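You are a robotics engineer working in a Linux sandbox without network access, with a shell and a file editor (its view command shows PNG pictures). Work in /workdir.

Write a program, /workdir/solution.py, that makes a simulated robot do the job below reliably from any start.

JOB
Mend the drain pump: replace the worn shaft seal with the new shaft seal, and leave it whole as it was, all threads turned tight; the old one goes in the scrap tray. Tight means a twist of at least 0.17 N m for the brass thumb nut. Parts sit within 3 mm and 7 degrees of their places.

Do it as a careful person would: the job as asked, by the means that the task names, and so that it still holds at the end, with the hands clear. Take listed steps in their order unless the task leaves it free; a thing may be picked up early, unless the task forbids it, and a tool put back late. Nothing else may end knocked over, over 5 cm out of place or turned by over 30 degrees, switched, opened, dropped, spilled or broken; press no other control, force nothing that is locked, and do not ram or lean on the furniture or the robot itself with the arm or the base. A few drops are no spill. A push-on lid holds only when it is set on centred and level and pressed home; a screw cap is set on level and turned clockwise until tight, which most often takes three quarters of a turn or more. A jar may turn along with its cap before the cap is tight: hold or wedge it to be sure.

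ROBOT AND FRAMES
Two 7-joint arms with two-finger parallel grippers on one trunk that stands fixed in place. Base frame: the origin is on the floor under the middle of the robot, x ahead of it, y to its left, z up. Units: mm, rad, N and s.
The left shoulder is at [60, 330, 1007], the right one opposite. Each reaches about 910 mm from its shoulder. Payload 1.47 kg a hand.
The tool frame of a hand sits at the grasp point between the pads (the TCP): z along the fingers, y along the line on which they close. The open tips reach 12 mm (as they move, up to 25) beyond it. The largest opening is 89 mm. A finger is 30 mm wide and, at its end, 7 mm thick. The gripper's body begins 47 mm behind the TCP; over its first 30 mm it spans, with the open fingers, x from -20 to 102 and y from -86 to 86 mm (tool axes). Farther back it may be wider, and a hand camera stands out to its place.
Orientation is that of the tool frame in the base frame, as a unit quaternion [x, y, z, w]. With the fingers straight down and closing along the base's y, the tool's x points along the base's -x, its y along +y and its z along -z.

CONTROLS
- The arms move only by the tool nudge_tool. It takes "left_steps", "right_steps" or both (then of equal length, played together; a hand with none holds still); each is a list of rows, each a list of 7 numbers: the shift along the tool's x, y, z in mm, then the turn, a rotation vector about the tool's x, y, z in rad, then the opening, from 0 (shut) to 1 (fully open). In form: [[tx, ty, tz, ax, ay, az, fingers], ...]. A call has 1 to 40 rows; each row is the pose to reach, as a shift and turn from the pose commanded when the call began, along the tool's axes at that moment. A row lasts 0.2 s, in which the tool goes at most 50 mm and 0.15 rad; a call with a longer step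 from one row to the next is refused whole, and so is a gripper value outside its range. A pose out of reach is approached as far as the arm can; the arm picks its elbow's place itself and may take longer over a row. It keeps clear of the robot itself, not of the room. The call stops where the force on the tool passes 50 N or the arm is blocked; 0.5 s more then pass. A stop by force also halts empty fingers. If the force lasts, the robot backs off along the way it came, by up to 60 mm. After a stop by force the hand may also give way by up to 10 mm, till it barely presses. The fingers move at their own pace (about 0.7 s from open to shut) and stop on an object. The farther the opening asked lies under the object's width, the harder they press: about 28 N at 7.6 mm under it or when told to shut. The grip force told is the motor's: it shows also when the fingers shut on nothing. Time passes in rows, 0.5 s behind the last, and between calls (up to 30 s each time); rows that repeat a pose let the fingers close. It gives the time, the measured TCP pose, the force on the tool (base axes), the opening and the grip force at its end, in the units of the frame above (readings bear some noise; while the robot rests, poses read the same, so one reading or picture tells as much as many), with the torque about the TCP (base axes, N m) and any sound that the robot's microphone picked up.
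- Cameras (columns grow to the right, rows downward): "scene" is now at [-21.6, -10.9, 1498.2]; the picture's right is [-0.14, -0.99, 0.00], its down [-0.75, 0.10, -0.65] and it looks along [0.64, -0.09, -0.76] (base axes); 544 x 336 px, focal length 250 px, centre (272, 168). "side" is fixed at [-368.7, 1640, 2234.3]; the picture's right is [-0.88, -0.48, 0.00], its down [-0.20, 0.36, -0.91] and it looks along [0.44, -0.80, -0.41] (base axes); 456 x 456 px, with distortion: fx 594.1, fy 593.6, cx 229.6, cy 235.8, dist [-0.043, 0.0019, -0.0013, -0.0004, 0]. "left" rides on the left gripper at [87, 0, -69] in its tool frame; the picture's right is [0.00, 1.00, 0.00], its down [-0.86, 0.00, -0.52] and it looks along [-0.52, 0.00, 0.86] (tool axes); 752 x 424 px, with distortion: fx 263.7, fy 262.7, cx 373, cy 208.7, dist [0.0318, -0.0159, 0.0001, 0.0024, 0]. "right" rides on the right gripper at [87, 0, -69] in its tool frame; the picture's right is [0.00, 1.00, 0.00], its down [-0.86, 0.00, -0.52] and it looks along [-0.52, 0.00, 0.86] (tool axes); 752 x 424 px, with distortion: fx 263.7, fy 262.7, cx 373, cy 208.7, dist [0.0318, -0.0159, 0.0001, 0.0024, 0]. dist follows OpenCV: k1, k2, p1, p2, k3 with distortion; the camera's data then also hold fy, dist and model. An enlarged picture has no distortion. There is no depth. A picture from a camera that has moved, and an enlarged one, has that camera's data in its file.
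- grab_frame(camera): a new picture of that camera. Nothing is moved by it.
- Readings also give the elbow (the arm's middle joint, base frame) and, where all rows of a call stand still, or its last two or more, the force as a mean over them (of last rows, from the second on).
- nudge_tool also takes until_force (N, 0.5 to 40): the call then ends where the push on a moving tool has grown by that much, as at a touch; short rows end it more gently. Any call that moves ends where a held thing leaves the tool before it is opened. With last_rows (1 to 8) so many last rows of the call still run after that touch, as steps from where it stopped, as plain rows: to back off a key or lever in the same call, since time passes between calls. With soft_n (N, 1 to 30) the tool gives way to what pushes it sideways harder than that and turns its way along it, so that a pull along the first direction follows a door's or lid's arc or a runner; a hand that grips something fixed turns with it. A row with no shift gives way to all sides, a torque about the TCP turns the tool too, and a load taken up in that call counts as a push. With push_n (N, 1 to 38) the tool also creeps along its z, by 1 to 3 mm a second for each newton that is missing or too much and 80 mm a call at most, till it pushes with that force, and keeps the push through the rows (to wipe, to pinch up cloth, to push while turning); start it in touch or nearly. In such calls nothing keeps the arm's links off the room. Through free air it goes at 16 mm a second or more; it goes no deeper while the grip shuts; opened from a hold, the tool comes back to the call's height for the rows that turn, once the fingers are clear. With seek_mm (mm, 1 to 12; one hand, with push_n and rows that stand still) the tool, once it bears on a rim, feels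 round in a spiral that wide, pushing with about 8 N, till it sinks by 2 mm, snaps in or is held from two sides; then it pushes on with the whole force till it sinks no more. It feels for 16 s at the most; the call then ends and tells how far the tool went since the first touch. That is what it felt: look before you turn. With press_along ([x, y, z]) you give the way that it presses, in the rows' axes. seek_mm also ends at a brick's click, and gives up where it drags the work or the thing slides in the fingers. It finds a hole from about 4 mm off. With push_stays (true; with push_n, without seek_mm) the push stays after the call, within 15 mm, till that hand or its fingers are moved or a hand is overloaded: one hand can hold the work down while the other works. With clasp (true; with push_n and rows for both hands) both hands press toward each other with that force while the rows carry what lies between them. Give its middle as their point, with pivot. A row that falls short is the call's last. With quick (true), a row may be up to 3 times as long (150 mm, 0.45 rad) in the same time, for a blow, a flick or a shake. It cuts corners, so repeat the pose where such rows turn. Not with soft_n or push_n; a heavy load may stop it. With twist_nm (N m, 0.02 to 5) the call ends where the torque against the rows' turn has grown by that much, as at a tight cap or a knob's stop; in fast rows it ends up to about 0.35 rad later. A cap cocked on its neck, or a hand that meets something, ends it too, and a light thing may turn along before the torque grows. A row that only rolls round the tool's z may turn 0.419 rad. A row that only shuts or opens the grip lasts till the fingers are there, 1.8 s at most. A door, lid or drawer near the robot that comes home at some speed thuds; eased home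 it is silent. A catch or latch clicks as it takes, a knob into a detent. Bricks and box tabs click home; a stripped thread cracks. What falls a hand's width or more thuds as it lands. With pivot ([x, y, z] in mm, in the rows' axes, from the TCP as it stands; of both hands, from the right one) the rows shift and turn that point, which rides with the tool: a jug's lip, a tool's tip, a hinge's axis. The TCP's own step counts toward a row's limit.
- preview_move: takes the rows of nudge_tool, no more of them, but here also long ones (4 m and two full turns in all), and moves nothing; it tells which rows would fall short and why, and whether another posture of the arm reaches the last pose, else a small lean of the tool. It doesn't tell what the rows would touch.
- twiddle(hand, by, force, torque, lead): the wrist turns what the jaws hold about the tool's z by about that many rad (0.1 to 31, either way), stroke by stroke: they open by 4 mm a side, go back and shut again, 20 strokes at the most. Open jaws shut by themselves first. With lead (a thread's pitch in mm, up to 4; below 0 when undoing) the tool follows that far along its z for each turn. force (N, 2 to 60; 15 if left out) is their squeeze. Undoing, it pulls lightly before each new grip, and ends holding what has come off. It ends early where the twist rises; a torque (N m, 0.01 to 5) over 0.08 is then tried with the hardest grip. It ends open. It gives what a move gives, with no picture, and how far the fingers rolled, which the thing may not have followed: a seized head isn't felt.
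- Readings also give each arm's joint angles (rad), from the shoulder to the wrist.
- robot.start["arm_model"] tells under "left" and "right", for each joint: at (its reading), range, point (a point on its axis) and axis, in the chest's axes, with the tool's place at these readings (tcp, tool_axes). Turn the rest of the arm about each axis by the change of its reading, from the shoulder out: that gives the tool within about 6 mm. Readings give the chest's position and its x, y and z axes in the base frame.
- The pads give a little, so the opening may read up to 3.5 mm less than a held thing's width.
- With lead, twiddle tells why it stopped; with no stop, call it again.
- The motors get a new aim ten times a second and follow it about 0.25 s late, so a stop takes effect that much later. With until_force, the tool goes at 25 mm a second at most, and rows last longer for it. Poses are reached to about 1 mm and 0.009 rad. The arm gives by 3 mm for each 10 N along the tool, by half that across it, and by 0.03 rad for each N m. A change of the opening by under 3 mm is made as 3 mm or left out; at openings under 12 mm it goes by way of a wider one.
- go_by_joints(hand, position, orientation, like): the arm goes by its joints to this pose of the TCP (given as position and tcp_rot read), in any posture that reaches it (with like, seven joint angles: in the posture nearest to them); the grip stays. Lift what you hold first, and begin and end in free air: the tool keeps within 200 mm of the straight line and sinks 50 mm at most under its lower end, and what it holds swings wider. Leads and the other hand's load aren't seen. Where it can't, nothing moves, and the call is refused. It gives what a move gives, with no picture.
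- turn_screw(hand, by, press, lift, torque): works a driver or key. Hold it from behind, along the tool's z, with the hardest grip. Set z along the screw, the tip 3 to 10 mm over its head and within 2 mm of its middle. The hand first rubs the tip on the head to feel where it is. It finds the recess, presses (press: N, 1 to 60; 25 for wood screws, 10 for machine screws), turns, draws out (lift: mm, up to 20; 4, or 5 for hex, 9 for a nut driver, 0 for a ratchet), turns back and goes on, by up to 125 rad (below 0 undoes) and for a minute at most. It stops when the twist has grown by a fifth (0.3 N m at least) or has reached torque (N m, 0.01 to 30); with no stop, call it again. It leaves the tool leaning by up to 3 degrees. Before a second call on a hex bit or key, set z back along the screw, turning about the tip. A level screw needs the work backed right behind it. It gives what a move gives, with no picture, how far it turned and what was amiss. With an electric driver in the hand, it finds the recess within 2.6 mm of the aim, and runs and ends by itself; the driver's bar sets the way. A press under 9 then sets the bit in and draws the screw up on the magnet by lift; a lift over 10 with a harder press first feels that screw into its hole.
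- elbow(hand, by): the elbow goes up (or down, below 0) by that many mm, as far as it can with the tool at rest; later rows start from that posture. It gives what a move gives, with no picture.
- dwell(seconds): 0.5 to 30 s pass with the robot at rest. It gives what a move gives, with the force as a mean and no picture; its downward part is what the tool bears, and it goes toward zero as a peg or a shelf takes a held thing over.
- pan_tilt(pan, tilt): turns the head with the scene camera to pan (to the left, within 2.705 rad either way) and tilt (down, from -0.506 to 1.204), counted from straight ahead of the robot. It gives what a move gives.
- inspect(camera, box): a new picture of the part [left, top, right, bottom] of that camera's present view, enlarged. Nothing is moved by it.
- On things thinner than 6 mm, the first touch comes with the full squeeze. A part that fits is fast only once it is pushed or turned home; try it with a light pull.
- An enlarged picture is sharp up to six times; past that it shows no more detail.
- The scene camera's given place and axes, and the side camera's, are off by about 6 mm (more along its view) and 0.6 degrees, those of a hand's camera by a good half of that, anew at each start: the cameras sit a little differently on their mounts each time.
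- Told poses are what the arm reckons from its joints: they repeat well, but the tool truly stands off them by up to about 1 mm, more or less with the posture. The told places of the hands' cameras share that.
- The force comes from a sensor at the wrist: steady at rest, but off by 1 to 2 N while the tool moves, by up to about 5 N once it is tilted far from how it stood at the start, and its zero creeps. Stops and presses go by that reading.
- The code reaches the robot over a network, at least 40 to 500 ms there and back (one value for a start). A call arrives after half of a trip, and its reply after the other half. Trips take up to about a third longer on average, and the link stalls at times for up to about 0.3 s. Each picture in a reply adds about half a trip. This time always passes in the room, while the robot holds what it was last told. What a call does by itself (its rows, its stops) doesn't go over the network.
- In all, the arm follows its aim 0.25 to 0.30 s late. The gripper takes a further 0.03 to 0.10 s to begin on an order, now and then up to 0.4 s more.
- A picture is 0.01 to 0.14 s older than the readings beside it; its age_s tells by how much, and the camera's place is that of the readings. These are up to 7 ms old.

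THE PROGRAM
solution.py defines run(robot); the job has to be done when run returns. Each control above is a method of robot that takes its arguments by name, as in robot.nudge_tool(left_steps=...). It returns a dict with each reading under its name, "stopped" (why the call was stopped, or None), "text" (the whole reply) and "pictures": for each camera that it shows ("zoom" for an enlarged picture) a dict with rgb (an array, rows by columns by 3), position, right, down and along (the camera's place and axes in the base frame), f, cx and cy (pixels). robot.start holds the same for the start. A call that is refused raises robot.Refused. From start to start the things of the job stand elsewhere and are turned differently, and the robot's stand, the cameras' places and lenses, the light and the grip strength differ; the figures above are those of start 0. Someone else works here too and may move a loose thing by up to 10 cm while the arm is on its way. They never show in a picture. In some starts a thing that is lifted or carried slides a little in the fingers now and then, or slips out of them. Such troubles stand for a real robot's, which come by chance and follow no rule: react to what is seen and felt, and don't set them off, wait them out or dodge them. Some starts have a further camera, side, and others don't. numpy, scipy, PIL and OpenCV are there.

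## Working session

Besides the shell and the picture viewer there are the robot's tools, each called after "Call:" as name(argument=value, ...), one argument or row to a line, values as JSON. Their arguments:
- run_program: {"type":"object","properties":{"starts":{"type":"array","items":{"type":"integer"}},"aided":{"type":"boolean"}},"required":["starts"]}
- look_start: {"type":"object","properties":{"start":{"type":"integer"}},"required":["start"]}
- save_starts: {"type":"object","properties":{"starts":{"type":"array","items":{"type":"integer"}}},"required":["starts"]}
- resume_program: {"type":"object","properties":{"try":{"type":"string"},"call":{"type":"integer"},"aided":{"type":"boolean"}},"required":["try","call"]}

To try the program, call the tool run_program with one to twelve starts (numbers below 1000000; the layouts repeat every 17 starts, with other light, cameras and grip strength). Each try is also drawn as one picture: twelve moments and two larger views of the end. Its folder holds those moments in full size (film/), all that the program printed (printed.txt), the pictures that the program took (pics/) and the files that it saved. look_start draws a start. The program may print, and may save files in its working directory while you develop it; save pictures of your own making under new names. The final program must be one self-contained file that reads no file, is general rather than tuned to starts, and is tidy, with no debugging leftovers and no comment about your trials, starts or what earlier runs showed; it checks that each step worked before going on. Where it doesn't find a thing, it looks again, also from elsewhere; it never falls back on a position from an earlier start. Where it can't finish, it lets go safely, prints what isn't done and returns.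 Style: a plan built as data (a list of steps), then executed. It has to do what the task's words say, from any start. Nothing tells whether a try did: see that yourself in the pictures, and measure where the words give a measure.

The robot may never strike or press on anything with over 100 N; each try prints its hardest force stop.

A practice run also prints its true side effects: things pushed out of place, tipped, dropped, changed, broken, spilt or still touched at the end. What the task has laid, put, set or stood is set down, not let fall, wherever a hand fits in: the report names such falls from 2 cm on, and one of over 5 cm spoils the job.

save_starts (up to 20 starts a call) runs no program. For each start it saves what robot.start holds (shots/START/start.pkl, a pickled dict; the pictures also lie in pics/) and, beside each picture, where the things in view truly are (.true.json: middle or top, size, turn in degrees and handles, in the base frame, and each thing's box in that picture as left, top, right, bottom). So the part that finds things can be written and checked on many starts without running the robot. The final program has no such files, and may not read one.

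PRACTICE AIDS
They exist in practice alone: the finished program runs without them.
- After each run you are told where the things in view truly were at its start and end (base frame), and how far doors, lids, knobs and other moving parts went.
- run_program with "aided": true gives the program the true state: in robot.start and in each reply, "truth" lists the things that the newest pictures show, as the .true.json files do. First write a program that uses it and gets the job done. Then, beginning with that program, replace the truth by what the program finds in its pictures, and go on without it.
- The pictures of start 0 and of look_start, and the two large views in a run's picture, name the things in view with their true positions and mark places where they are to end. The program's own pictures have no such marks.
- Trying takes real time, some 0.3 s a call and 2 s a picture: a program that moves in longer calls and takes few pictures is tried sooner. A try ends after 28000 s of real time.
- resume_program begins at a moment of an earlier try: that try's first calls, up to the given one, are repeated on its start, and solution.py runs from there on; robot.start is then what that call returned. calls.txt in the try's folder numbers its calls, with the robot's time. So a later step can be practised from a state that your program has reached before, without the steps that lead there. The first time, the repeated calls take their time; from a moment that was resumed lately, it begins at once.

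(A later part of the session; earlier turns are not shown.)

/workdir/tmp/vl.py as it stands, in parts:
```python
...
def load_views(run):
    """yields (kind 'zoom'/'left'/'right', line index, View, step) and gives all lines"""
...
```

Call:
run_program(
  starts=[3,5,7,12],
  aided=true,
)

```text
start 3: the program ran to its end; ended at 1065 s after 766 calls; force stops 0; side effects: none; picture: runs/022_start3/film.png
truly, at the start (base frame, mm): new shaft seal middle [471.0, 67.0, 748.0], turned 169.0 degrees; back plate middle [615.0, 180.0, 798.0], turned -90.0 degrees; pump cover middle [611.0, 180.0, 824.0], turned -90.0 degrees; brass thumb nut middle [670.0, 180.0, 840.0], turned -90.0 degrees; brass thumb nut middle [592.0, 230.0, 840.0], turned -90.0 degrees; brass thumb nut middle [592.0, 130.0, 840.0], turned -90.0 degrees; scrap tray top [597.0, -23.0, 744.0], turned 10.0 degrees; scrap tray middle [597.0, -23.0, 752.0], turned 10.0 degrees; pump motor middle [615.0, 180.0, 792.0], turned -90.0 degrees; pump kit board middle [570.0, 180.0, 735.0], turned -90.0 degrees
truly, at the end (base frame, mm): new shaft seal middle [482.0, 3.0, 748.0], turned 116.0 degrees; back plate middle [615.0, 180.0, 798.0], turned -90.0 degrees; impeller middle [615.0, 180.0, 818.0], turned -90.0 degrees; pump cover middle [611.0, 180.0, 824.0], turned -90.0 degrees; impeller cap middle [615.0, 180.0, 835.0], turned -90.0 degrees; brass thumb nut middle [670.0, 180.0, 840.0], turned -90.0 degrees; brass thumb nut middle [543.0, 219.0, 756.0], turned -80.0 degrees; brass thumb nut middle [592.0, 130.0, 840.0], turned -90.0 degrees; scrap tray top [597.0, -23.0, 744.0], turned 10.0 degrees; pump motor middle [615.0, 180.0, 792.0], turned -90.0 degrees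; pump kit board middle [570.0, 180.0, 735.0], turned -90.0 degrees; scrap tray middle [597.0, -23.0, 752.0], turned 10.0 degrees; leaflet middle [887.0, 188.0, 863.0], turned -86.0 degrees
new seal 0 True 113.8
new seal 1 True 164.7
new seal 2 True 314.5
left nut 0 True 542.5
find left nut: the left nut lies where the fingers cannot get at it
find left nut: the left nut lies where the fingers cannot get at it
find left nut: the left nut lies where the fingers cannot get at it
find left nut: the left nut lies where the fingers cannot get at it
find left nut: the left nut lies where the fingers cannot get at it
find left nut: the left nut lies where the fingers cannot get at it
left nut 1 False 1064.4

start 5: the program ran to its end; ended at 958 s after 693 calls; force stops 0; side effects: none; picture: runs/022_start5/film.png
truly, at the start (base frame, mm): new shaft seal middle [475.0, -71.0, 748.0], turned -133.0 degrees; back plate middle [665.0, 130.0, 798.0], turned -90.0 degrees; pump cover middle [661.0, 130.0, 824.0], turned -90.0 degrees; brass thumb nut middle [720.0, 130.0, 840.0], turned -90.0 degrees; brass thumb nut middle [642.0, 180.0, 840.0], turned -90.0 degrees; brass thumb nut middle [642.0, 80.0, 840.0], turned -90.0 degrees; scrap tray top [646.0, -65.0, 744.0], turned -74.0 degrees; pump kit board middle [620.0, 130.0, 735.0], turned -90.0 degrees; pump motor middle [665.0, 130.0, 792.0], turned -90.0 degrees; scrap tray middle [646.0, -65.0, 752.0], turned -74.0 degrees
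truly, at the end (base frame, mm): new shaft seal middle [565.0, 80.0, 748.0], turned -120.0 degrees; pump cover middle [661.0, 130.0, 824.0], turned -90.0 degrees; brass thumb nut middle [720.0, 130.0, 840.0], turned -90.0 degrees; brass thumb nut middle [490.0, 267.0, 748.0], turned 50.0 degrees; brass thumb nut middle [642.0, 80.0, 840.0], turned -90.0 degrees; scrap tray top [646.0, -65.0, 744.0], turned -74.0 degrees; pump kit board middle [620.0, 130.0, 735.0], turned -90.0 degrees; pump motor middle [665.0, 130.0, 792.0], turned -90.0 degrees; scrap tray middle [646.0, -65.0, 752.0], turned -74.0 degrees
new seal 0 True 175.0
new seal 1 True 254.8
new seal 2 True 297.3
left nut 0 True 586.0
left nut 1 True 713.1
left nut 2 True 957.7

start 7: the program ran to its end; ended at 610 s after 384 calls; force stops 0; side effects: none; picture: runs/022_start7/film.png
truly, at the start (base frame, mm): new shaft seal middle [546.0, -116.0, 748.0], turned -10.0 degrees; back plate middle [715.0, 130.0, 798.0], turned -90.0 degrees; pump cover middle [711.0, 130.0, 824.0], turned -90.0 degrees; brass thumb nut middle [770.0, 130.0, 840.0], turned -90.0 degrees; brass thumb nut middle [692.0, 180.0, 840.0], turned -90.0 degrees; brass thumb nut middle [692.0, 80.0, 840.0], turned -90.0 degrees; scrap tray top [667.0, -80.0, 744.0], turned -103.0 degrees; scrap tray middle [667.0, -80.0, 752.0], turned -103.0 degrees
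truly, at the end (base frame, mm): back plate middle [715.0, 130.0, 798.0], turned -90.0 degrees; pump cover middle [710.0, 130.0, 824.0], turned -90.0 degrees; impeller cap middle [715.0, 130.0, 835.0], turned -90.0 degrees; brass thumb nut middle [770.0, 130.0, 840.0], turned -90.0 degrees; brass thumb nut middle [642.0, 220.0, 751.0], turned -62.0 degrees; brass thumb nut middle [692.0, 80.0, 840.0], turned -90.0 degrees; scrap tray top [667.0, -80.0, 744.0], turned -103.0 degrees; pump motor middle [715.0, 130.0, 792.0], turned -90.0 degrees; pump kit board middle [670.0, 130.0, 735.0], turned -90.0 degrees; scrap tray middle [667.0, -80.0, 752.0], turned -103.0 degrees; leaflet middle [980.0, 107.0, 863.0], turned -93.0 degrees
new seal 0 True 204.4
find new seal: the new seal lies where the fingers cannot get at it
find new seal: the new seal lies where the fingers cannot get at it
find new seal: the new seal lies where the fingers cannot get at it
find new seal: the new seal lies where the fingers cannot get at it
find new seal: the new seal lies where the fingers cannot get at it
find new seal: the new seal lies where the fingers cannot get at it
new seal 1 False 373.8
find left nut: the left nut lies where the fingers cannot get at it
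find left nut: the left nut lies where the fingers cannot get at it
find left nut: the left nut lies where the fingers cannot get at it
find left nut: the left nut lies where the fingers cannot get at it
find left nut: the left nut lies where the fingers cannot get at it
find left nut: the left nut lies where the fingers cannot get at it
left nut 0 False 609.6

start 12: the program ran to its end; ended at 2467 s after 1837 calls; force stops 0; side effects: pump seal on the floor; picture: runs/022_start12/film.png
truly, at the start (base frame, mm): new shaft seal middle [545.0, -184.0, 748.0], turned 42.0 degrees; back plate middle [665.0, 30.0, 798.0], turned -90.0 degrees; pump cover middle [661.0, 30.0, 824.0], turned -90.0 degrees; brass thumb nut middle [720.0, 30.0, 840.0], turned -90.0 degrees; brass thumb nut middle [642.0, 80.0, 840.0], turned -90.0 degrees; brass thumb nut middle [642.0, -20.0, 840.0], turned -90.0 degrees; scrap tray top [710.0, -215.0, 744.0], turned -90.0 degrees; pump kit board middle [620.0, 30.0, 735.0], turned -90.0 degrees; pump motor middle [665.0, 30.0, 792.0], turned -90.0 degrees; scrap tray middle [710.0, -215.0, 752.0], turned -90.0 degrees
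truly, at the end (base frame, mm): new shaft seal middle [491.0, 276.0, 8.0], turned 165.0 degrees; pump cover middle [661.0, 30.0, 824.0], turned -90.0 degrees; brass thumb nut middle [720.0, 30.0, 840.0], turned -90.0 degrees; brass thumb nut middle [494.0, 162.0, 748.0], turned -143.0 degrees; brass thumb nut middle [642.0, -20.0, 840.0], turned -90.0 degrees; scrap tray top [712.0, -204.0, 744.0], turned -75.0 degrees; pump kit board middle [620.0, 30.0, 735.0], turned -90.0 degrees; pump motor middle [665.0, 30.0, 792.0], turned -90.0 degrees; scrap tray middle [712.0, -204.0, 752.0], turned -75.0 degrees
find new seal: the new seal lies where the fingers cannot get at it
find new seal: the new seal lies where the fingers cannot get at it
find new seal: the new seal lies where the fingers cannot get at it
find new seal: the new seal lies where the fingers cannot get at it
new seal 0 True 380.7
new seal 1 True 424.0
find new seal: the new seal is not to be seen
find new seal: the new seal is not to be seen
find new seal: the new seal is not to be seen
find new seal: the new seal is not to be seen
find new seal: the new seal is not to be seen
find new seal: the new seal is not to be seen
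new seal 2 False 1702.3
find left nut: the left nut is not to be seen
find left nut: the left nut is not to be seen
left nut 0 True 2311.8
left nut 1 True 2352.9
left nut 2 True 2466.9
```

```bash
cd /workdir && cat > tmp/rl.sh <<'EOF'
#!/bin/bash
# recovery digest: rl.sh RUN START
grep -E "LETGO|< (seek|best_hold|free_spot)|TROUBLE|> set_down|STEP" runs/$1_start$2/log.txt | sed -E 's/ at \[.*//; s/(best_hold \w+) .* = /\1 /; s/free_spot (\w+) .* = /free_spot /; s/ +/ /g' | cut -c1-120 | awk '{k=$2 $3 $4; if(k!=p || $3=="seek") print; p=k}'
EOF
chmod +x tmp/rl.sh; for s in 3 5; do echo == $s; tmp/rl.sh 022 $s | grep -v "STEP\|set_down" | head -60; done
```

```text
== 3
 60.0 < seek new seal = Pose([470.84 66.22 749.93],lean 1 to -30)
 89.4 LETGO new seal foot rel [-101.21 -79.3 67.4 ] moving [-0.02 -0.11 84.9 ]
 110.9 < seek new seal = Pose([512.79 99.8 749.39],lean 1 to -15)
 132.2 LETGO new seal foot rel [-85.42 -66.37 90.52] moving [ 0.03 0.02 100.83]
 161.9 < seek new seal = Pose([521.79 112.5 749.38],lean 2 to -23)
 180.0 LETGO new seal foot rel [-59.84 -42.59 124.11] moving [89.18 67.15 -0.05]
 209.3 < seek new seal = Pose([486.25 122.56 749.53],lean 174 to -179)
 209.3 < best_hold left (90.60,-20,3)
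 209.3 < free_spot ([479.5 0.39 740.5 ],115.37)
 259.0 < seek new seal = Pose([478.86 2.39 752.83],lean 90 to -65)
 259.0 < best_hold left (114.96,-30,3)
 259.0 < free_spot ([479.5 0.39 740.5 ],160.37)
 311.5 < seek new seal = Pose([481.86 2.17 748.9 ],lean 1 to -63)
 397.7 < free_spot ([440.34 315.34 740.5 ],179.81)
 430.0 LETGO left nut foot rel [-87.19 86.46 39.98] moving [ 68.85 -39.02 -0.02]
 453.1 < seek left nut = Pose([513.83 150.03 753.3 ],lean 90 to -143)
 453.1 < best_hold left (37.31,-30,3)
 453.1 < free_spot ([440.34 315.34 740.5 ],160.40)
 538.5 < seek left nut = Pose([439.06 315.88 748.54],lean 14 to -48)
 559.4 LETGO left nut foot rel [-55.01 68.42 114.08] moving [ 64.9 -36.42 -0.04]
 632.8 < seek left nut = Pose([543.45 217.76 755.77],lean 6 to 151)
 632.8 TROUBLE Trouble('the left nut lies where the fingers cannot get at it')
 726.1 < seek left nut = Pose([543.5 217.97 756.03],lean 3 to 152)
 726.1 TROUBLE Trouble('the left nut lies where the fingers cannot get at it')
 883.6 < seek left nut = Pose([542.65 218.33 755.75],lean 1 to -167)
 883.6 TROUBLE Trouble('the left nut lies where the fingers cannot get at it')
 1022.7 < seek left nut = Pose([543.11 218.24 756.72],lean 2 to 169)
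 1022.7 TROUBLE Trouble('the left nut lies where the fingers cannot get at it')
 1044.4 < seek left nut = Pose([541.04 216.86 755.58],lean 16 to 39)
 1044.4 TROUBLE Trouble('the left nut lies where the fingers cannot get at it')
 1064.4 < seek left nut = Pose([543.3 217.9 756.17],lean 3 to 148)
 1064.4 TROUBLE Trouble('the left nut lies where the fingers cannot get at it')
== 5
 118.9 < seek new seal = Pose([474.85 -70.61 749.91],lean 12 to -81)
 150.2 LETGO new seal foot rel [-88.14 -93.34 66.74] moving [-0.01 -0.07 85.61]
 172.1 < seek new seal = Pose([575.35 39.02 748.9 ],lean 4 to -51)
 214.1 < seek new seal = Pose([525.88 52.94 749.23],lean 2 to -36)
 231.3 LETGO new seal foot rel [-90.92 -50.16 124.37] moving [113.44 62.96 -0.13]
 251.9 < seek new seal = Pose([550.9 63.74 750.52],lean 2 to -46)
 271.2 LETGO new seal foot rel [-98.51 -57.46 86.26] moving [ -0.05 0.01 113.03]
 294.4 < seek new seal = Pose([565.21 79.79 749.67],lean 3 to -53)
 378.3 < free_spot ([490.96 265.9 740.9 ],179.71)
 410.4 LETGO left nut foot rel [-87.17 86.8 76.84] moving [-0.06 0.01 74.08]
 506.1 < seek left nut = Pose([528.83 172.5 751.93],lean 47 to -145)
 506.1 < best_hold left (35.09,0,7)
 506.1 < free_spot ([490.96 265.9 740.9 ],157.03)
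 581.8 < seek left nut = Pose([490.4 265.5 748.88],lean 2 to 176)
 601.8 LETGO left nut foot rel [-87.98 86.74 113.74] moving [ 0.01 0.13 74.24]
 613.9 < seek left nut = Pose([561.67 203.19 755.61],lean 90 to -102)
 613.9 < best_hold left (168.00,20,7)
 613.9 < free_spot ([490.96 265.9 740.9 ],292.03)
 663.9 < seek left nut = Pose([486.47 278.26 753.75],lean 91 to 22)
 663.9 < best_hold left (202.11,-20,7)
 663.9 < free_spot ([490.96 265.9 740.9 ],157.03)
 709.9 < seek left nut = Pose([490.39 266.89 748.46],lean 2 to 163)
 728.6 LETGO left nut foot rel [-87.5 87.32 114.14] moving [-0.18 -0.08 74.13]
 747.9 < seek left nut = Pose([596.45 298.18 752.58],lean 173 to -144)
 747.9 < best_hold left (51.47,-20,3)
 747.9 < free_spot ([490.96 265.9 740.9 ],202.03)
 804.5 < seek left nut = Pose([490.08 266.58 753.65],lean 90 to 23)
 804.5 < best_hold left (202.63,-20,7)
 804.5 < free_spot ([490.96 265.9 740.9 ],157.03)
 922.7 < seek left nut = Pose([466.88 151.06 766.44],lean 81 to -180)
 922.7 < best_hold left (-179.91,50,7)
 922.7 < free_spot ([490.96 265.9 740.9 ],202.03)
 953.9 < seek left nut = Pose([489.97 267.02 749.02],lean 3 to 173)
```

```bash
cd /workdir && for s in 7 12; do echo == $s; tmp/rl.sh 022 $s | grep -v "STEP\|set_down" | head -60; done
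```

```text
== 7
 96.2 < seek new seal = Pose([ 544.89 -114.97 747.6 ],lean 10 to -68)
 161.0 < seek new seal = Pose([562.25 -59.96 746.27],lean 9 to -63)
 177.2 LETGO new seal foot rel [ -80.81 -100.46 67.2 ] moving [ 0.12 -0.15 85.2 ]
 201.3 < seek new seal = Pose([630.61 30.35 749.28],lean 2 to -25)
 225.9 LETGO new seal foot rel [-64.91 -75.87 123.05] moving [74.42 87.65 0.37]
 248.9 < seek new seal = Pose([690.56 33.1 750.55],lean 90 to -85)
 248.9 TROUBLE Trouble('the new seal lies where the fingers cannot get at it')
 278.2 < seek new seal = Pose([691.21 32.87 752.49],lean 90 to -85)
 278.2 TROUBLE Trouble('the new seal lies where the fingers cannot get at it')
 299.2 < seek new seal = Pose([691.15 33.02 752.13],lean 90 to -85)
 299.2 TROUBLE Trouble('the new seal lies where the fingers cannot get at it')
 323.0 < seek new seal = Pose([691.3 32.99 752.44],lean 90 to -85)
 323.0 TROUBLE Trouble('the new seal lies where the fingers cannot get at it')
 352.6 < seek new seal = Pose([691.35 32.53 753.43],lean 90 to -85)
 352.6 TROUBLE Trouble('the new seal lies where the fingers cannot get at it')
 373.8 < seek new seal = Pose([691.49 33.05 752.5 ],lean 90 to -85)
 373.8 TROUBLE Trouble('the new seal lies where the fingers cannot get at it')
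 461.3 < free_spot ([538.95 264.13 739.6 ],180.15)
 503.5 LETGO left nut foot rel [-88.53 85.9 113.9 ] moving [ 0.08 0.23 74.6 ]
 516.8 < seek left nut = Pose([642.01 219.67 750.84],lean 47 to 38)
 516.8 TROUBLE Trouble('the left nut lies where the fingers cannot get at it')
 540.0 < seek left nut = Pose([641.92 219.47 750.97],lean 47 to 38)
 540.0 TROUBLE Trouble('the left nut lies where the fingers cannot get at it')
 552.6 < seek left nut = Pose([641.97 219.62 750.3 ],lean 46 to 39)
 552.6 TROUBLE Trouble('the left nut lies where the fingers cannot get at it')
 574.7 < seek left nut = Pose([641.94 219.61 749.66],lean 46 to 39)
 574.7 TROUBLE Trouble('the left nut lies where the fingers cannot get at it')
 587.4 < seek left nut = Pose([641.79 219.42 750.52],lean 47 to 38)
 587.4 TROUBLE Trouble('the left nut lies where the fingers cannot get at it')
 609.6 < seek left nut = Pose([641.79 219.6 750.51],lean 47 to 38)
 609.6 TROUBLE Trouble('the left nut lies where the fingers cannot get at it')
== 12
 63.0 < seek new seal = Pose([ 544.6 -182.92 748.78],lean 10 to -79)
 93.3 LETGO new seal foot rel [-31.36 -55.66 124. ] moving [ 62.57 111.49 0. ]
 133.8 < seek new seal = Pose([ 648.58 -222.63 748.97],lean 89 to -164)
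 133.8 < best_hold right (-164.20,20,3)
 133.8 < free_spot ([510.05 -0.25 740.1 ],262.44)
 152.8 < seek new seal = Pose([ 648.6 -222.46 748.81],lean 89 to -166)
 152.8 TROUBLE Trouble('the new seal lies where the fingers cannot get at it')
 164.4 < seek new seal = Pose([ 648.72 -222.75 749.17],lean 89 to -165)
 164.4 < best_hold right (-165.09,20,3)
 164.4 < free_spot ([510.05 -0.25 740.1 ],262.44)
 183.5 < seek new seal = Pose([ 648.63 -222.41 749.84],lean 88 to -166)
 183.5 < best_hold right (104.12,30,3)
 183.5 < free_spot ([510.07 -10.25 740.1 ],217.44)
 214.9 < seek new seal = Pose([ 646.64 -221.2 748.25],lean 82 to -166)
 214.9 TROUBLE Trouble('the new seal lies where the fingers cannot get at it')
 226.6 < seek new seal = Pose([ 646.9 -220.92 746.34],lean 82 to -166)
 226.6 TROUBLE Trouble('the new seal lies where the fingers cannot get at it')
 238.3 < seek new seal = Pose([ 647.18 -220.55 748.1 ],lean 82 to -166)
 238.3 < best_hold right (-166.12,10,7)
 238.3 < free_spot ([510.05 -0.25 740.1 ],262.44)
 256.9 < seek new seal = Pose([ 648.84 -220.46 750.36],lean 89 to -165)
 256.9 < best_hold right (-164.79,20,3)
 256.9 < free_spot ([510.05 -0.25 740.1 ],262.44)
 283.9 < seek new seal = Pose([ 648.58 -220.55 748.58],lean 92 to -165)
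 283.9 < best_hold right (-164.59,30,3)
 283.9 < free_spot ([510.05 -0.25 740.1 ],262.44)
 303.2 < seek new seal = Pose([ 648.88 -220.16 749.59],lean 92 to -165)
 303.2 < best_hold right (-165.04,30,3)
 303.2 < free_spot ([510.05 -0.25 740.1 ],262.44)
 323.1 < seek new seal = Pose([ 647.04 -220.81 748.11],lean 82 to -166)
 323.1 TROUBLE Trouble('the new seal lies where the fingers cannot get at it')
 334.9 < seek new seal = Pose([ 647.25 -220.64 748.21],lean 82 to -166)
 334.9 < best_hold right (-165.83,10,7)
 334.9 < free_spot ([510.05 -0.25 740.1 ],262.44)
 378.1 < seek new seal = Pose([510.4 20.06 749.26],lean 8 to -80)
 399.5 LETGO new seal foot rel [-86.69 -6.69 124.36] moving [130.23 9.26 -0.13]
 421.3 < seek new seal = Pose([571.66 35.92 748.56],lean 2 to -37)
 437.3 LETGO new seal foot rel [-31.34 1.73 123.8 ] moving [93.55 -5.48 0.14]
 609.7 TROUBLE Missing('the new seal is not to be seen')
 793.1 TROUBLE Missing('the new seal is not to be seen')
 1014.9 TROUBLE Missing('the new seal is not to be seen')
 1064.0 < seek new seal = Pose([665.97 29.63 847.76],lean 12 to 159)
 1064.0 < best_hold left (158.68,0,7)
 1064.0 < free_spot ([530.05 -0.22 740.1 ],57.45)
 1268.6 TROUBLE Missing('the new seal is not to be seen')
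 1486.3 TROUBLE Missing('the new seal is not to be seen')
 1702.3 TROUBLE Missing('the new seal is not to be seen')
 1785.4 < free_spot ([489.54 164.54 740.1 ],180.14)
 1815.3 LETGO left nut foot rel [-88.14 86.5 40.03] moving [ 69.33 -38.74 -0.07]
 1990.5 TROUBLE Missing('the left nut is not to be seen')
 2250.8 TROUBLE Missing('the left nut is not to be seen')
 2272.1 < seek left nut = Pose([554.19 124.91 748.59],lean 16 to 32)
 2272.1 < best_hold left (212.01,-10,7)
 2272.1 < free_spot ([489.54 164.54 740.1 ],147.42)
 2308.9 < seek left nut = Pose([492.63 161.43 748.67],lean 14 to 32)
 2327.8 LETGO left nut foot rel [-87.87 85.93 113.3 ] moving [-0.15 0.04 74.8 ]
 2350.2 < seek left nut = Pose([578.52 112.63 749.6 ],lean 12 to 165)
 2366.7 LETGO left nut foot rel [-83.86 80.11 113.85] moving [-0.01 0.17 96.05]
 2379.3 < seek left nut = Pose([552.21 135.51 749.93],lean 179 to 171)
 2379.3 < best_hold left (215.95,-10,3)
```

```bash
cd /workdir && awk '$1>1815 && $1<2275' runs/022_start12/log.txt | grep -E "> examine|< spot_pose|< sightings - \[[0-9. -]+740\.[0-9 ]*\]" | sed -E 's/ +/ /g' | cut -c1-170 | head -70
```

```text
 1822.2 < sightings - [507.4 155.2 740.1] = ([556. 126.38 752.22],[466.23 2.82 726.82],[411.84 243.58 989.83],..35)
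 1822.2 > examine left nut [556. 126.38 752.22]
 1837.1 < spot_pose - [556.04 125.38 746.13] = (Pose([555.54 127.74 748.35],lean 13 to -68),0.61)
 1837.1 < spot_pose - [556. 126.38 752.22] = (Pose([556.31 125.93 747.46],lean 3 to 134),0.64)
 1837.1 > examine left nut [466.23 2.82 726.82]
 1846.5 < spot_pose - [466.23 2.82 726.82] = (Pose([466.8 3.95 727.24],lean 49 to -178),0.43)
 1852.0 < sightings - [524.41 219.63 740.1 ] = ([556.24 126.37 749.85],[468.83 87.01 831.02],[465.42 -3.11 721.02],..26)
 1852.0 > examine left nut [468.83 87.01 831.02]
 1858.8 < spot_pose - [504.39 63.8 906.61] = (Pose([502.27 64.02 911.56],lean 68 to 180),0.34)
 1858.8 < spot_pose - [468.83 87.01 831.02] = (Pose([470.29 86.27 824.98],lean 82 to -180),0.47)
 1858.8 > examine left nut [465.42 -3.11 721.02]
 1868.2 < spot_pose - [465.42 -3.11 721.02] = (Pose([467.08 -4.58 723.67],lean 55 to 170),0.35)
 1880.5 < sightings - [644.46 199.92 740.1 ] = ([555.64 125.61 750.35],[625.51 93.85 930.76],[624.94 97.38 939.04],..51)
 1883.9 < sightings - [524.91 9.63 740.1 ] = ([459.45 83.43 724.02],[606.55 6.35 819.13],[557.01 127.99 747.34],..29)
 1883.9 > examine left nut [459.45 83.43 724.02]
 1890.0 < spot_pose - [459.45 83.43 724.02] = (Pose([456.27 84.17 718.15],lean 95 to 0),0.53)
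 1890.0 > examine left nut [606.55 6.35 819.13]
 1898.6 < spot_pose - [613.19 30.01 795.6 ] = (Pose([612.55 29.12 790.14],lean 68 to 90),0.39)
 1898.6 < spot_pose - [606.55 6.35 819.13] = (Pose([605.51 5.51 818.97],lean 85 to -92),0.44)
 1898.6 > examine left nut [483.65 34.95 868.5 ]
 1908.0 < spot_pose - [461.9 80.32 744.52] = (Pose([459.39 82.29 730.29],lean 73 to -180),0.40)
 1908.0 < spot_pose - [483.65 34.95 868.5 ] = (Pose([484.7 35. 865.59],lean 68 to -180),0.47)
 1914.6 < sightings - [514.07 359.6 740.1 ] = ([557.02 124.9 747.91],[464.04 166.94 882.75],[466.33 146.6 855.66],..119)
 1914.6 > examine left nut [464.04 166.94 882.75]
 1921.6 < spot_pose - [464.04 166.94 882.75] = (Pose([461.18 166.52 892.19],lean 97 to -0),0.48)
 1921.6 > examine left nut [466.33 146.6 855.66]
 1930.1 < spot_pose - [466.33 146.6 855.66] = (Pose([456.36 145.15 855.13],lean 109 to 0),0.44)
 1941.6 < sightings - [674.12 339.99 740.1 ] = ([556.38 125.47 749.4 ],[634.98 127.92 885.75],[539.35 175.8 899.12],..139)
 1945.5 < sightings - [724.86 30.11 740.1 ] = ([832.75 42.13 749.25],[836.37 -17.87 761.98],[830.55 120.47 760.62],..19)
 1945.5 > examine left nut [832.75 42.13 749.25]
 1951.8 < spot_pose - [832.75 42.13 749.25] = (Pose([834.31 44.75 737.37],lean 74 to 4),0.59)
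 1951.8 > examine left nut [830.55 120.47 760.62]
 1960.3 < spot_pose - [830.55 120.47 760.62] = (Pose([831.64 120.12 758.04],lean 85 to 102),0.45)
 1968.7 < sightings - [ 525.32 -160.37 740.1 ] = ([523.91 -64.57 931.61],[ 349.8 -204.79 927.4 ],[ 297.4 -198.06 871.88],..10)
 1972.4 < sightings - [ 645.27 -140.08 740.1 ] = ([612.62 -70.58 917.47],[ 456.13 -181.97 913.87],[ 477.19 -254.77 907.64],..12)
 1976.0 < sightings - [ 515.66 -300.39 740.1 ] = ([ 531.14 -243.12 969.55],[ 464.22 -109.29 891.88],[ 338.12 -294.96 930.62],..31)
 1980.1 < sightings - [ 675.61 -280.01 740.1 ] = ([ 474.84 -277.98 905.21],[ 484.26 -274.85 916.72],[613.88 -63.63 873.39],..21)
 1980.1 > examine left nut [613.88 -63.63 873.39]
 1990.5 < spot_pose - [598.92 -7.94 773.07] = (Pose([600.32 -11.17 786.77],lean 84 to -180),0.53)
 1990.5 < spot_pose - [613.88 -63.63 873.39] = (Pose([612.91 -66.07 879.94],lean 81 to 177),0.47)
 1997.0 < sightings - [507.4 155.2 740.1] = ([555.73 126.36 752.98],[406.05 368.25 933.2 ],[ 499.15 103.69 1139.87],..28)
 1997.0 > examine left nut [555.73 126.36 752.98]
 2013.5 < spot_pose - [555.86 125.45 747.23] = (Pose([554.4 124.84 747.51],lean 16 to 34),0.62)
 2013.5 < spot_pose - [555.73 126.36 752.98] = (Pose([555.69 125.26 746.96],lean 7 to 69),0.63)
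 2020.4 < sightings - [524.41 219.63 740.1 ] = ([556.27 126.14 750.08],[465.69 37.11 797.89],[465.7 -2.53 723.84],..27)
 2020.4 > examine left nut [465.69 37.11 797.89]
 2038.0 < spot_pose - [465.69 37.11 797.89] = (Pose([472.08 38.49 797.88],lean 92 to -0),0.48)
 2038.0 > examine left nut [465.7 -2.53 723.84]
 2046.6 < spot_pose - [459.81 -22.4 727.56] = (Pose([459.61 -19.91 730.33],lean 73 to -180),0.49)
 2046.6 < spot_pose - [465.7 -2.53 723.84] = (Pose([467.12 -1.33 729.99],lean 112 to -7),0.44)
 2053.0 < sightings - [644.46 199.92 740.1 ] = ([555.57 125.33 748.69],[503.47 82.52 834.88],[626. 93.54 931. ],..68)
 2053.0 > examine left nut [503.47 82.52 834.88]
 2059.7 < spot_pose - [528.83 61.01 908.93] = (Pose([529.12 62.21 908.27],lean 100 to -19),0.46)
 2059.7 < spot_pose - [503.47 82.52 834.88] = (Pose([503.24 81.25 833.78],lean 68 to -172),0.37)
 2059.7 > examine left nut [467.19 51.94 742.35]
 2069.1 < spot_pose - [467.19 51.94 742.35] = (Pose([464.17 53.41 738.97],lean 79 to -175),0.47)
 2074.3 < sightings - [524.91 9.63 740.1 ] = ([459.22 83.66 722.3 ],[607.51 6.11 817.33],[557.65 128.88 744.21],..13)
 2074.3 > examine left nut [459.22 83.66 722.3 ]
 2089.7 < spot_pose - [470.32 46.6 793.36] = (Pose([469.12 44.98 782.52],lean 105 to 0),0.59)
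 2089.7 < spot_pose - [459.22 83.66 722.3 ] = (Pose([457.15 80.14 730.13],lean 94 to 0),0.57)
 2089.7 > examine left nut [607.51 6.11 817.33]
 2098.5 < spot_pose - [614.39 28.59 797.14] = (Pose([616.25 28.44 803.58],lean 90 to -178),0.41)
 2098.5 < spot_pose - [607.51 6.11 817.33] = (Pose([605.44 5.38 818.55],lean 113 to -90),0.49)
 2098.5 > examine left nut [557.65 128.88 744.21]
 2107.4 < spot_pose - [556.33 125.58 748.67] = (Pose([556.29 125.59 748.2 ],lean 5 to 91),0.64)
 2107.4 < spot_pose - [557.65 128.88 744.21] = (Pose([555.88 127.06 748.71],lean 8 to -73),0.58)
 2113.6 < sightings - [514.07 359.6 740.1 ] = ([556.91 124.82 747.6 ],[464.43 166.97 873.24],[462.56 182.14 894.9 ],..118)
 2113.6 > examine left nut [464.43 166.97 873.24]
 2120.5 < spot_pose - [464.43 166.97 873.24] = (Pose([468.74 167.25 863.12],lean 97 to 0),0.46)
 2120.5 > examine left nut [464.08 152.73 871.87]
```

```bash
cd /workdir && for s in 5 7; do echo == $s; awk '$1>40 && $1<215' runs/022_start$s/log.txt | grep -E "> examine|< spot_pose|< sightings - \[[0-9. -]+7(39|40)\.[0-9 ]*\]|spot_upright" | sed -E 's/ +/ /g' | cut -c1-170 | head -40; done
```

```text
== 5
 49.0 < sightings - [643.94 -40.09 740.9 ] = ([608.03 103.16 820.31],[603.22 77.82 875.16],[613.93 20.69 920.94],..7)
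 49.0 > examine new seal [608.03 103.16 820.31]
 59.2 < spot_pose - [608.03 103.16 820.31] = (Pose([610.6 101.86 826.26],lean 67 to 89),0.60)
 59.2 > examine new seal [603.22 77.82 875.16]
 68.6 < spot_pose - [633.84 99.75 908.39] = (Pose([633.55 102.19 902.8 ],lean 19 to -3),0.46)
 68.6 < spot_pose - [603.22 77.82 875.16] = (Pose([602.96 77.1 876.18],lean 119 to -1),0.50)
 68.6 > examine new seal [436.15 -19.93 741.91]
 78.2 < spot_pose - [474.29 -65.72 772.03] = (Pose([475.82 -68.8 762.75],lean 20 to 64),0.41)
 78.2 < spot_pose - [436.15 -19.93 741.91] = (Pose([433.17 -19.1 742.25],lean 72 to 180),0.45)
 78.2 > examine new seal [433.02 16.35 736.6 ]
 87.5 < spot_pose - [433.02 16.35 736.6 ] = (Pose([432.91 14.27 742.56],lean 108 to -0),0.45)
 96.3 < sightings - [523.82 -59.37 740.9 ] = ([474.41 -71.26 758. ])
 96.3 > examine new seal [474.41 -71.26 758. ]
 118.9 < spot_pose - [474.41 -71.26 758. ] = (Pose([474.85 -70.61 749.91],lean 12 to -81),0.81)
 126.5 < spot_upright - Place([474.59 -68.98 740.9 ],-0.34) = (Place([475.3 -70.41 740.9 ],0.00),0.93)
 135.1 < spot_upright - Place([475.3 -70.41 740.9 ],0.00) = (Place([475.06 -71.3 740.9 ],0.00),0.88)
 136.7 < spot_upright - Place([475.06 -71.3 740.9 ],0.00) = (Place([475.02 -71.24 740.9 ],0.00),0.86)
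 160.6 < sightings - [576.81 36.47 740.9 ] = ([575.02 38.21 758.57],[608.95 103.97 818.41],[660.05 85.77 838.9 ],..11)
 160.6 > examine new seal [575.02 38.21 758.57]
 172.1 < spot_pose - [575.81 38.42 754. ] = (Pose([575.35 39.02 748.9 ],lean 4 to -51),0.78)
 175.0 < spot_upright - Place([575.04 39.4 740.9 ],-0.34) = (Place([575.42 38.69 740.9 ],0.00),0.83)
 176.5 < spot_upright - Place([575.42 38.69 740.9 ],0.00) = (Place([575.57 38.45 740.9 ],0.00),0.86)
 178.1 < spot_upright - Place([575.57 38.45 740.9 ],0.00) = (Place([575.58 38.56 740.9 ],0.00),0.81)
 194.8 < spot_upright - Place([575.58 38.56 740.9 ],0.00) = (Place([583.6 38.69 740.9 ],0.00),0.39)
 203.1 < sightings - [575.58 38.56 740.9 ] = ([525.63 52.61 758.85],[635.75 94.87 720.74],[608.76 103.73 819.25],..10)
 203.1 > examine new seal [525.63 52.61 758.85]
 214.1 < spot_pose - [528.88 50.98 754.6 ] = (Pose([525.88 52.94 749.23],lean 2 to -36),0.85)
== 7
 53.7 < sightings - [695.27 -40.53 739.6 ] = ([ 552.88 -106.73 782.23],[658.51 104.58 817.52],[695.97 -9.15 970.19],..5)
 53.7 > examine new seal [ 552.88 -106.73 782.23]
 65.9 < spot_pose - [ 552.88 -106.73 782.23] = (Pose([ 551.62 -110.9 784.34],lean 45 to -63),0.33)
 65.9 > examine new seal [658.51 104.58 817.52]
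 74.5 < spot_pose - [658.51 104.58 817.52] = (Pose([661.02 101.55 827.61],lean 69 to 90),0.52)
 83.7 < sightings - [575.34 -60.93 739.6 ] = ([ 544.61 -115.3 755.05],[ 565.74 -162.23 1791.79])
 83.7 > examine new seal [ 544.61 -115.3 755.05]
 96.2 < spot_pose - [ 544.61 -115.3 755.05] = (Pose([ 544.89 -114.97 747.6 ],lean 10 to -68),0.81)
 104.3 < spot_upright - Place([ 544.36 -113.65 739.6 ],0.19) = (Place([ 544.74 -116.07 739.6 ],0.00),0.85)
 111.5 < spot_upright - Place([ 544.74 -116.07 739.6 ],0.00) = (Place([ 545.58 -116.11 739.6 ],0.00),0.93)
 113.3 < spot_upright - Place([ 545.58 -116.11 739.6 ],0.00) = (Place([ 545.56 -115.76 739.6 ],0.00),0.92)
 126.6 < spot_upright - Place([ 545.56 -115.76 739.6 ],0.00) = (Place([ 542.83 -130.43 739.6 ],0.00),0.13)
 135.5 < sightings - [ 545.56 -115.76 739.6 ] = ([563.76 -60.15 754.28],[515. -76.99 942.93])
 135.5 > examine new seal [563.76 -60.15 754.28]
 161.0 < spot_pose - [563.76 -60.15 754.28] = (Pose([562.25 -59.96 746.27],lean 9 to -63),0.81)
 163.8 < spot_upright - Place([561.67 -58.8 739.6 ],0.19) = (Place([563.09 -60.96 739.6 ],0.00),0.90)
 188.9 < sightings - [633.85 29.13 739.6 ] = ([630.69 30.67 755.05],[658.6 104.55 816.53],[686.19 113.87 851.84],..6)
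 188.9 > examine new seal [630.69 30.67 755.05]
 201.3 < spot_pose - [630.69 30.67 755.05] = (Pose([630.61 30.35 749.28],lean 2 to -25),0.84)
 204.4 < spot_upright - Place([630.39 30.45 739.6 ],0.19) = (Place([630.7 30.61 739.6 ],0.00),0.90)
 206.2 < spot_upright - Place([630.7 30.61 739.6 ],0.00) = (Place([630.89 30.72 739.6 ],0.00),0.88)
 208.1 < spot_upright - Place([630.89 30.72 739.6 ],0.00) = (Place([630.97 30.65 739.6 ],0.00),0.90)
```

```bash
cd /workdir && grep -h "< spot_upright" runs/022_start*/log.txt | awk '{print $NF}' | sed 's/.*,//; s/)//' | sort -n | tr '\n' ' '; echo; awk '$1>2270' runs/022_start12/log.txt | grep -E "< spot_pose|spot_upright" | sed -E 's/ +/ /g' | cut -c1-170; grep -h "< spot_parts" runs/017_start*/log.txt | head -3; grep -n "#.* inspect" runs/022_start12/log.txt | awk -F'#' '{print $2}' | awk '$1>1290 && $1<1400' | head -3; python3 - <<'EOF'
exec(open('/workdir/tmp/vl.py').read())
L,V=load_views('022_start12')
z=[v for v in V if v[0]=='inspect' and 1822<float(L[v[1]].split()[0])<1838]
print([v[2] for v in z])
cv2.imwrite('/workdir/tmp/sm.png',np.hstack([cv2.resize(cv2.imread(v[2]),(500,500)) for v in z]))
EOF
```

```text
0.13 0.39 0.71 0.71 0.76 0.80 0.81 0.81 0.81 0.81 0.82 0.83 0.83 0.83 0.83 0.84 0.84 0.84 0.85 0.85 0.86 0.86 0.86 0.86 0.86 0.86 0.86 0.86 0.86 0.86 0.87 0.87 0.87 0.88 0.88 0.88 0.88 0.88 0.89 0.89 0.90 0.90 0.90 0.90 0.90 0.92 0.92 0.92 0.92 0.92 0.92 0.92 0.92 0.92 0.92 0.92 0.93 0.93 0.93 0.95 0.95 0.96 0.96 0.97 
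 2272.1 < spot_pose - [555.81 125.36 747.39] = (Pose([554.19 124.91 748.59],lean 16 to 32),0.65)
 2308.9 < spot_pose - [493.72 161.25 743.64] = (Pose([492.63 161.43 748.67],lean 14 to 32),0.66)
 2311.8 < spot_upright - Place([490.99 160.4 740.1 ],0.14) = (Place([494.24 162.32 740.1 ],0.00),0.82)
 2313.3 < spot_upright - Place([494.24 162.32 740.1 ],0.00) = (Place([494.29 162.28 740.1 ],0.00),0.86)
 2314.9 < spot_upright - Place([494.29 162.28 740.1 ],0.00) = (Place([494.24 162.18 740.1 ],0.00),0.84)
 2350.2 < spot_pose - [576.79 112.68 748.3 ] = (Pose([578.52 112.63 749.6 ],lean 12 to 165),0.79)
 2352.9 < spot_upright - Place([580.18 112.18 740.1 ],0.14) = (Place([576.68 113.09 740.1 ],0.00),0.71)
 2354.5 < spot_upright - Place([576.68 113.09 740.1 ],0.00) = (Place([576.47 113.18 740.1 ],0.00),0.76)
 2356.0 < spot_upright - Place([576.47 113.18 740.1 ],0.00) = (Place([576.61 113.18 740.1 ],0.00),0.71)
 2379.3 < spot_pose - [551.43 135.01 742.86] = (Pose([552.21 135.51 749.93],lean 179 to 171),0.78)
 2425.4 < spot_pose - [466.39 159.26 747.4 ] = (Pose([465.01 158.71 747.13],lean 18 to 20),0.66)
 2464.0 < spot_pose - [492.82 160.83 744.44] = (Pose([491.61 161.05 748.36],lean 15 to 33),0.67)
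 2466.9 < spot_upright - Place([489.91 159.94 740.1 ],0.14) = (Place([492.98 162.26 740.1 ],0.00),0.86)
   45.4 < spot_parts - Place([ 644.49 -140.01  739.9 ],-0.11) 170 = ((Place([709.27 -82.06 739.9 ],0.00),0.50),(Place([614.39  18.78 739.9 ],0.00),0.23),(Place([614.39  -1.88 739.9 ],0.00),0.22))
   47.4 < spot_parts - Place([709.27 -82.06 739.9 ],0.00) 14 = ((Place([708.59 -81.58 739.9 ],0.00),0.92))
  699.3 < spot_parts - Place([473.93  41.31 739.9 ],360.09) 14 = ((Place([473.53  40.88 739.9 ],0.00),0.90))
1324 inspect left tcp [434.4 164.  891.1] mount [-0.18 -1.12  4.58 -0.16  0.36  0.08] [311, 34, 431, 154]
1327 inspect left tcp [434.7 164.  891.2] mount [-0.18 -1.12  4.58 -0.16  0.36  0.08] [311, 34, 431, 154]
1348 inspect left tcp [544.4 154.4 890.8] mount [-0.18 -1.12  4.58 -0.16  0.36  0.08] [312, 69, 432, 189]
['/workdir/runs/022_start12/pics/1417_zoom.png', '/workdir/runs/022_start12/pics/1420_zoom.png']
```

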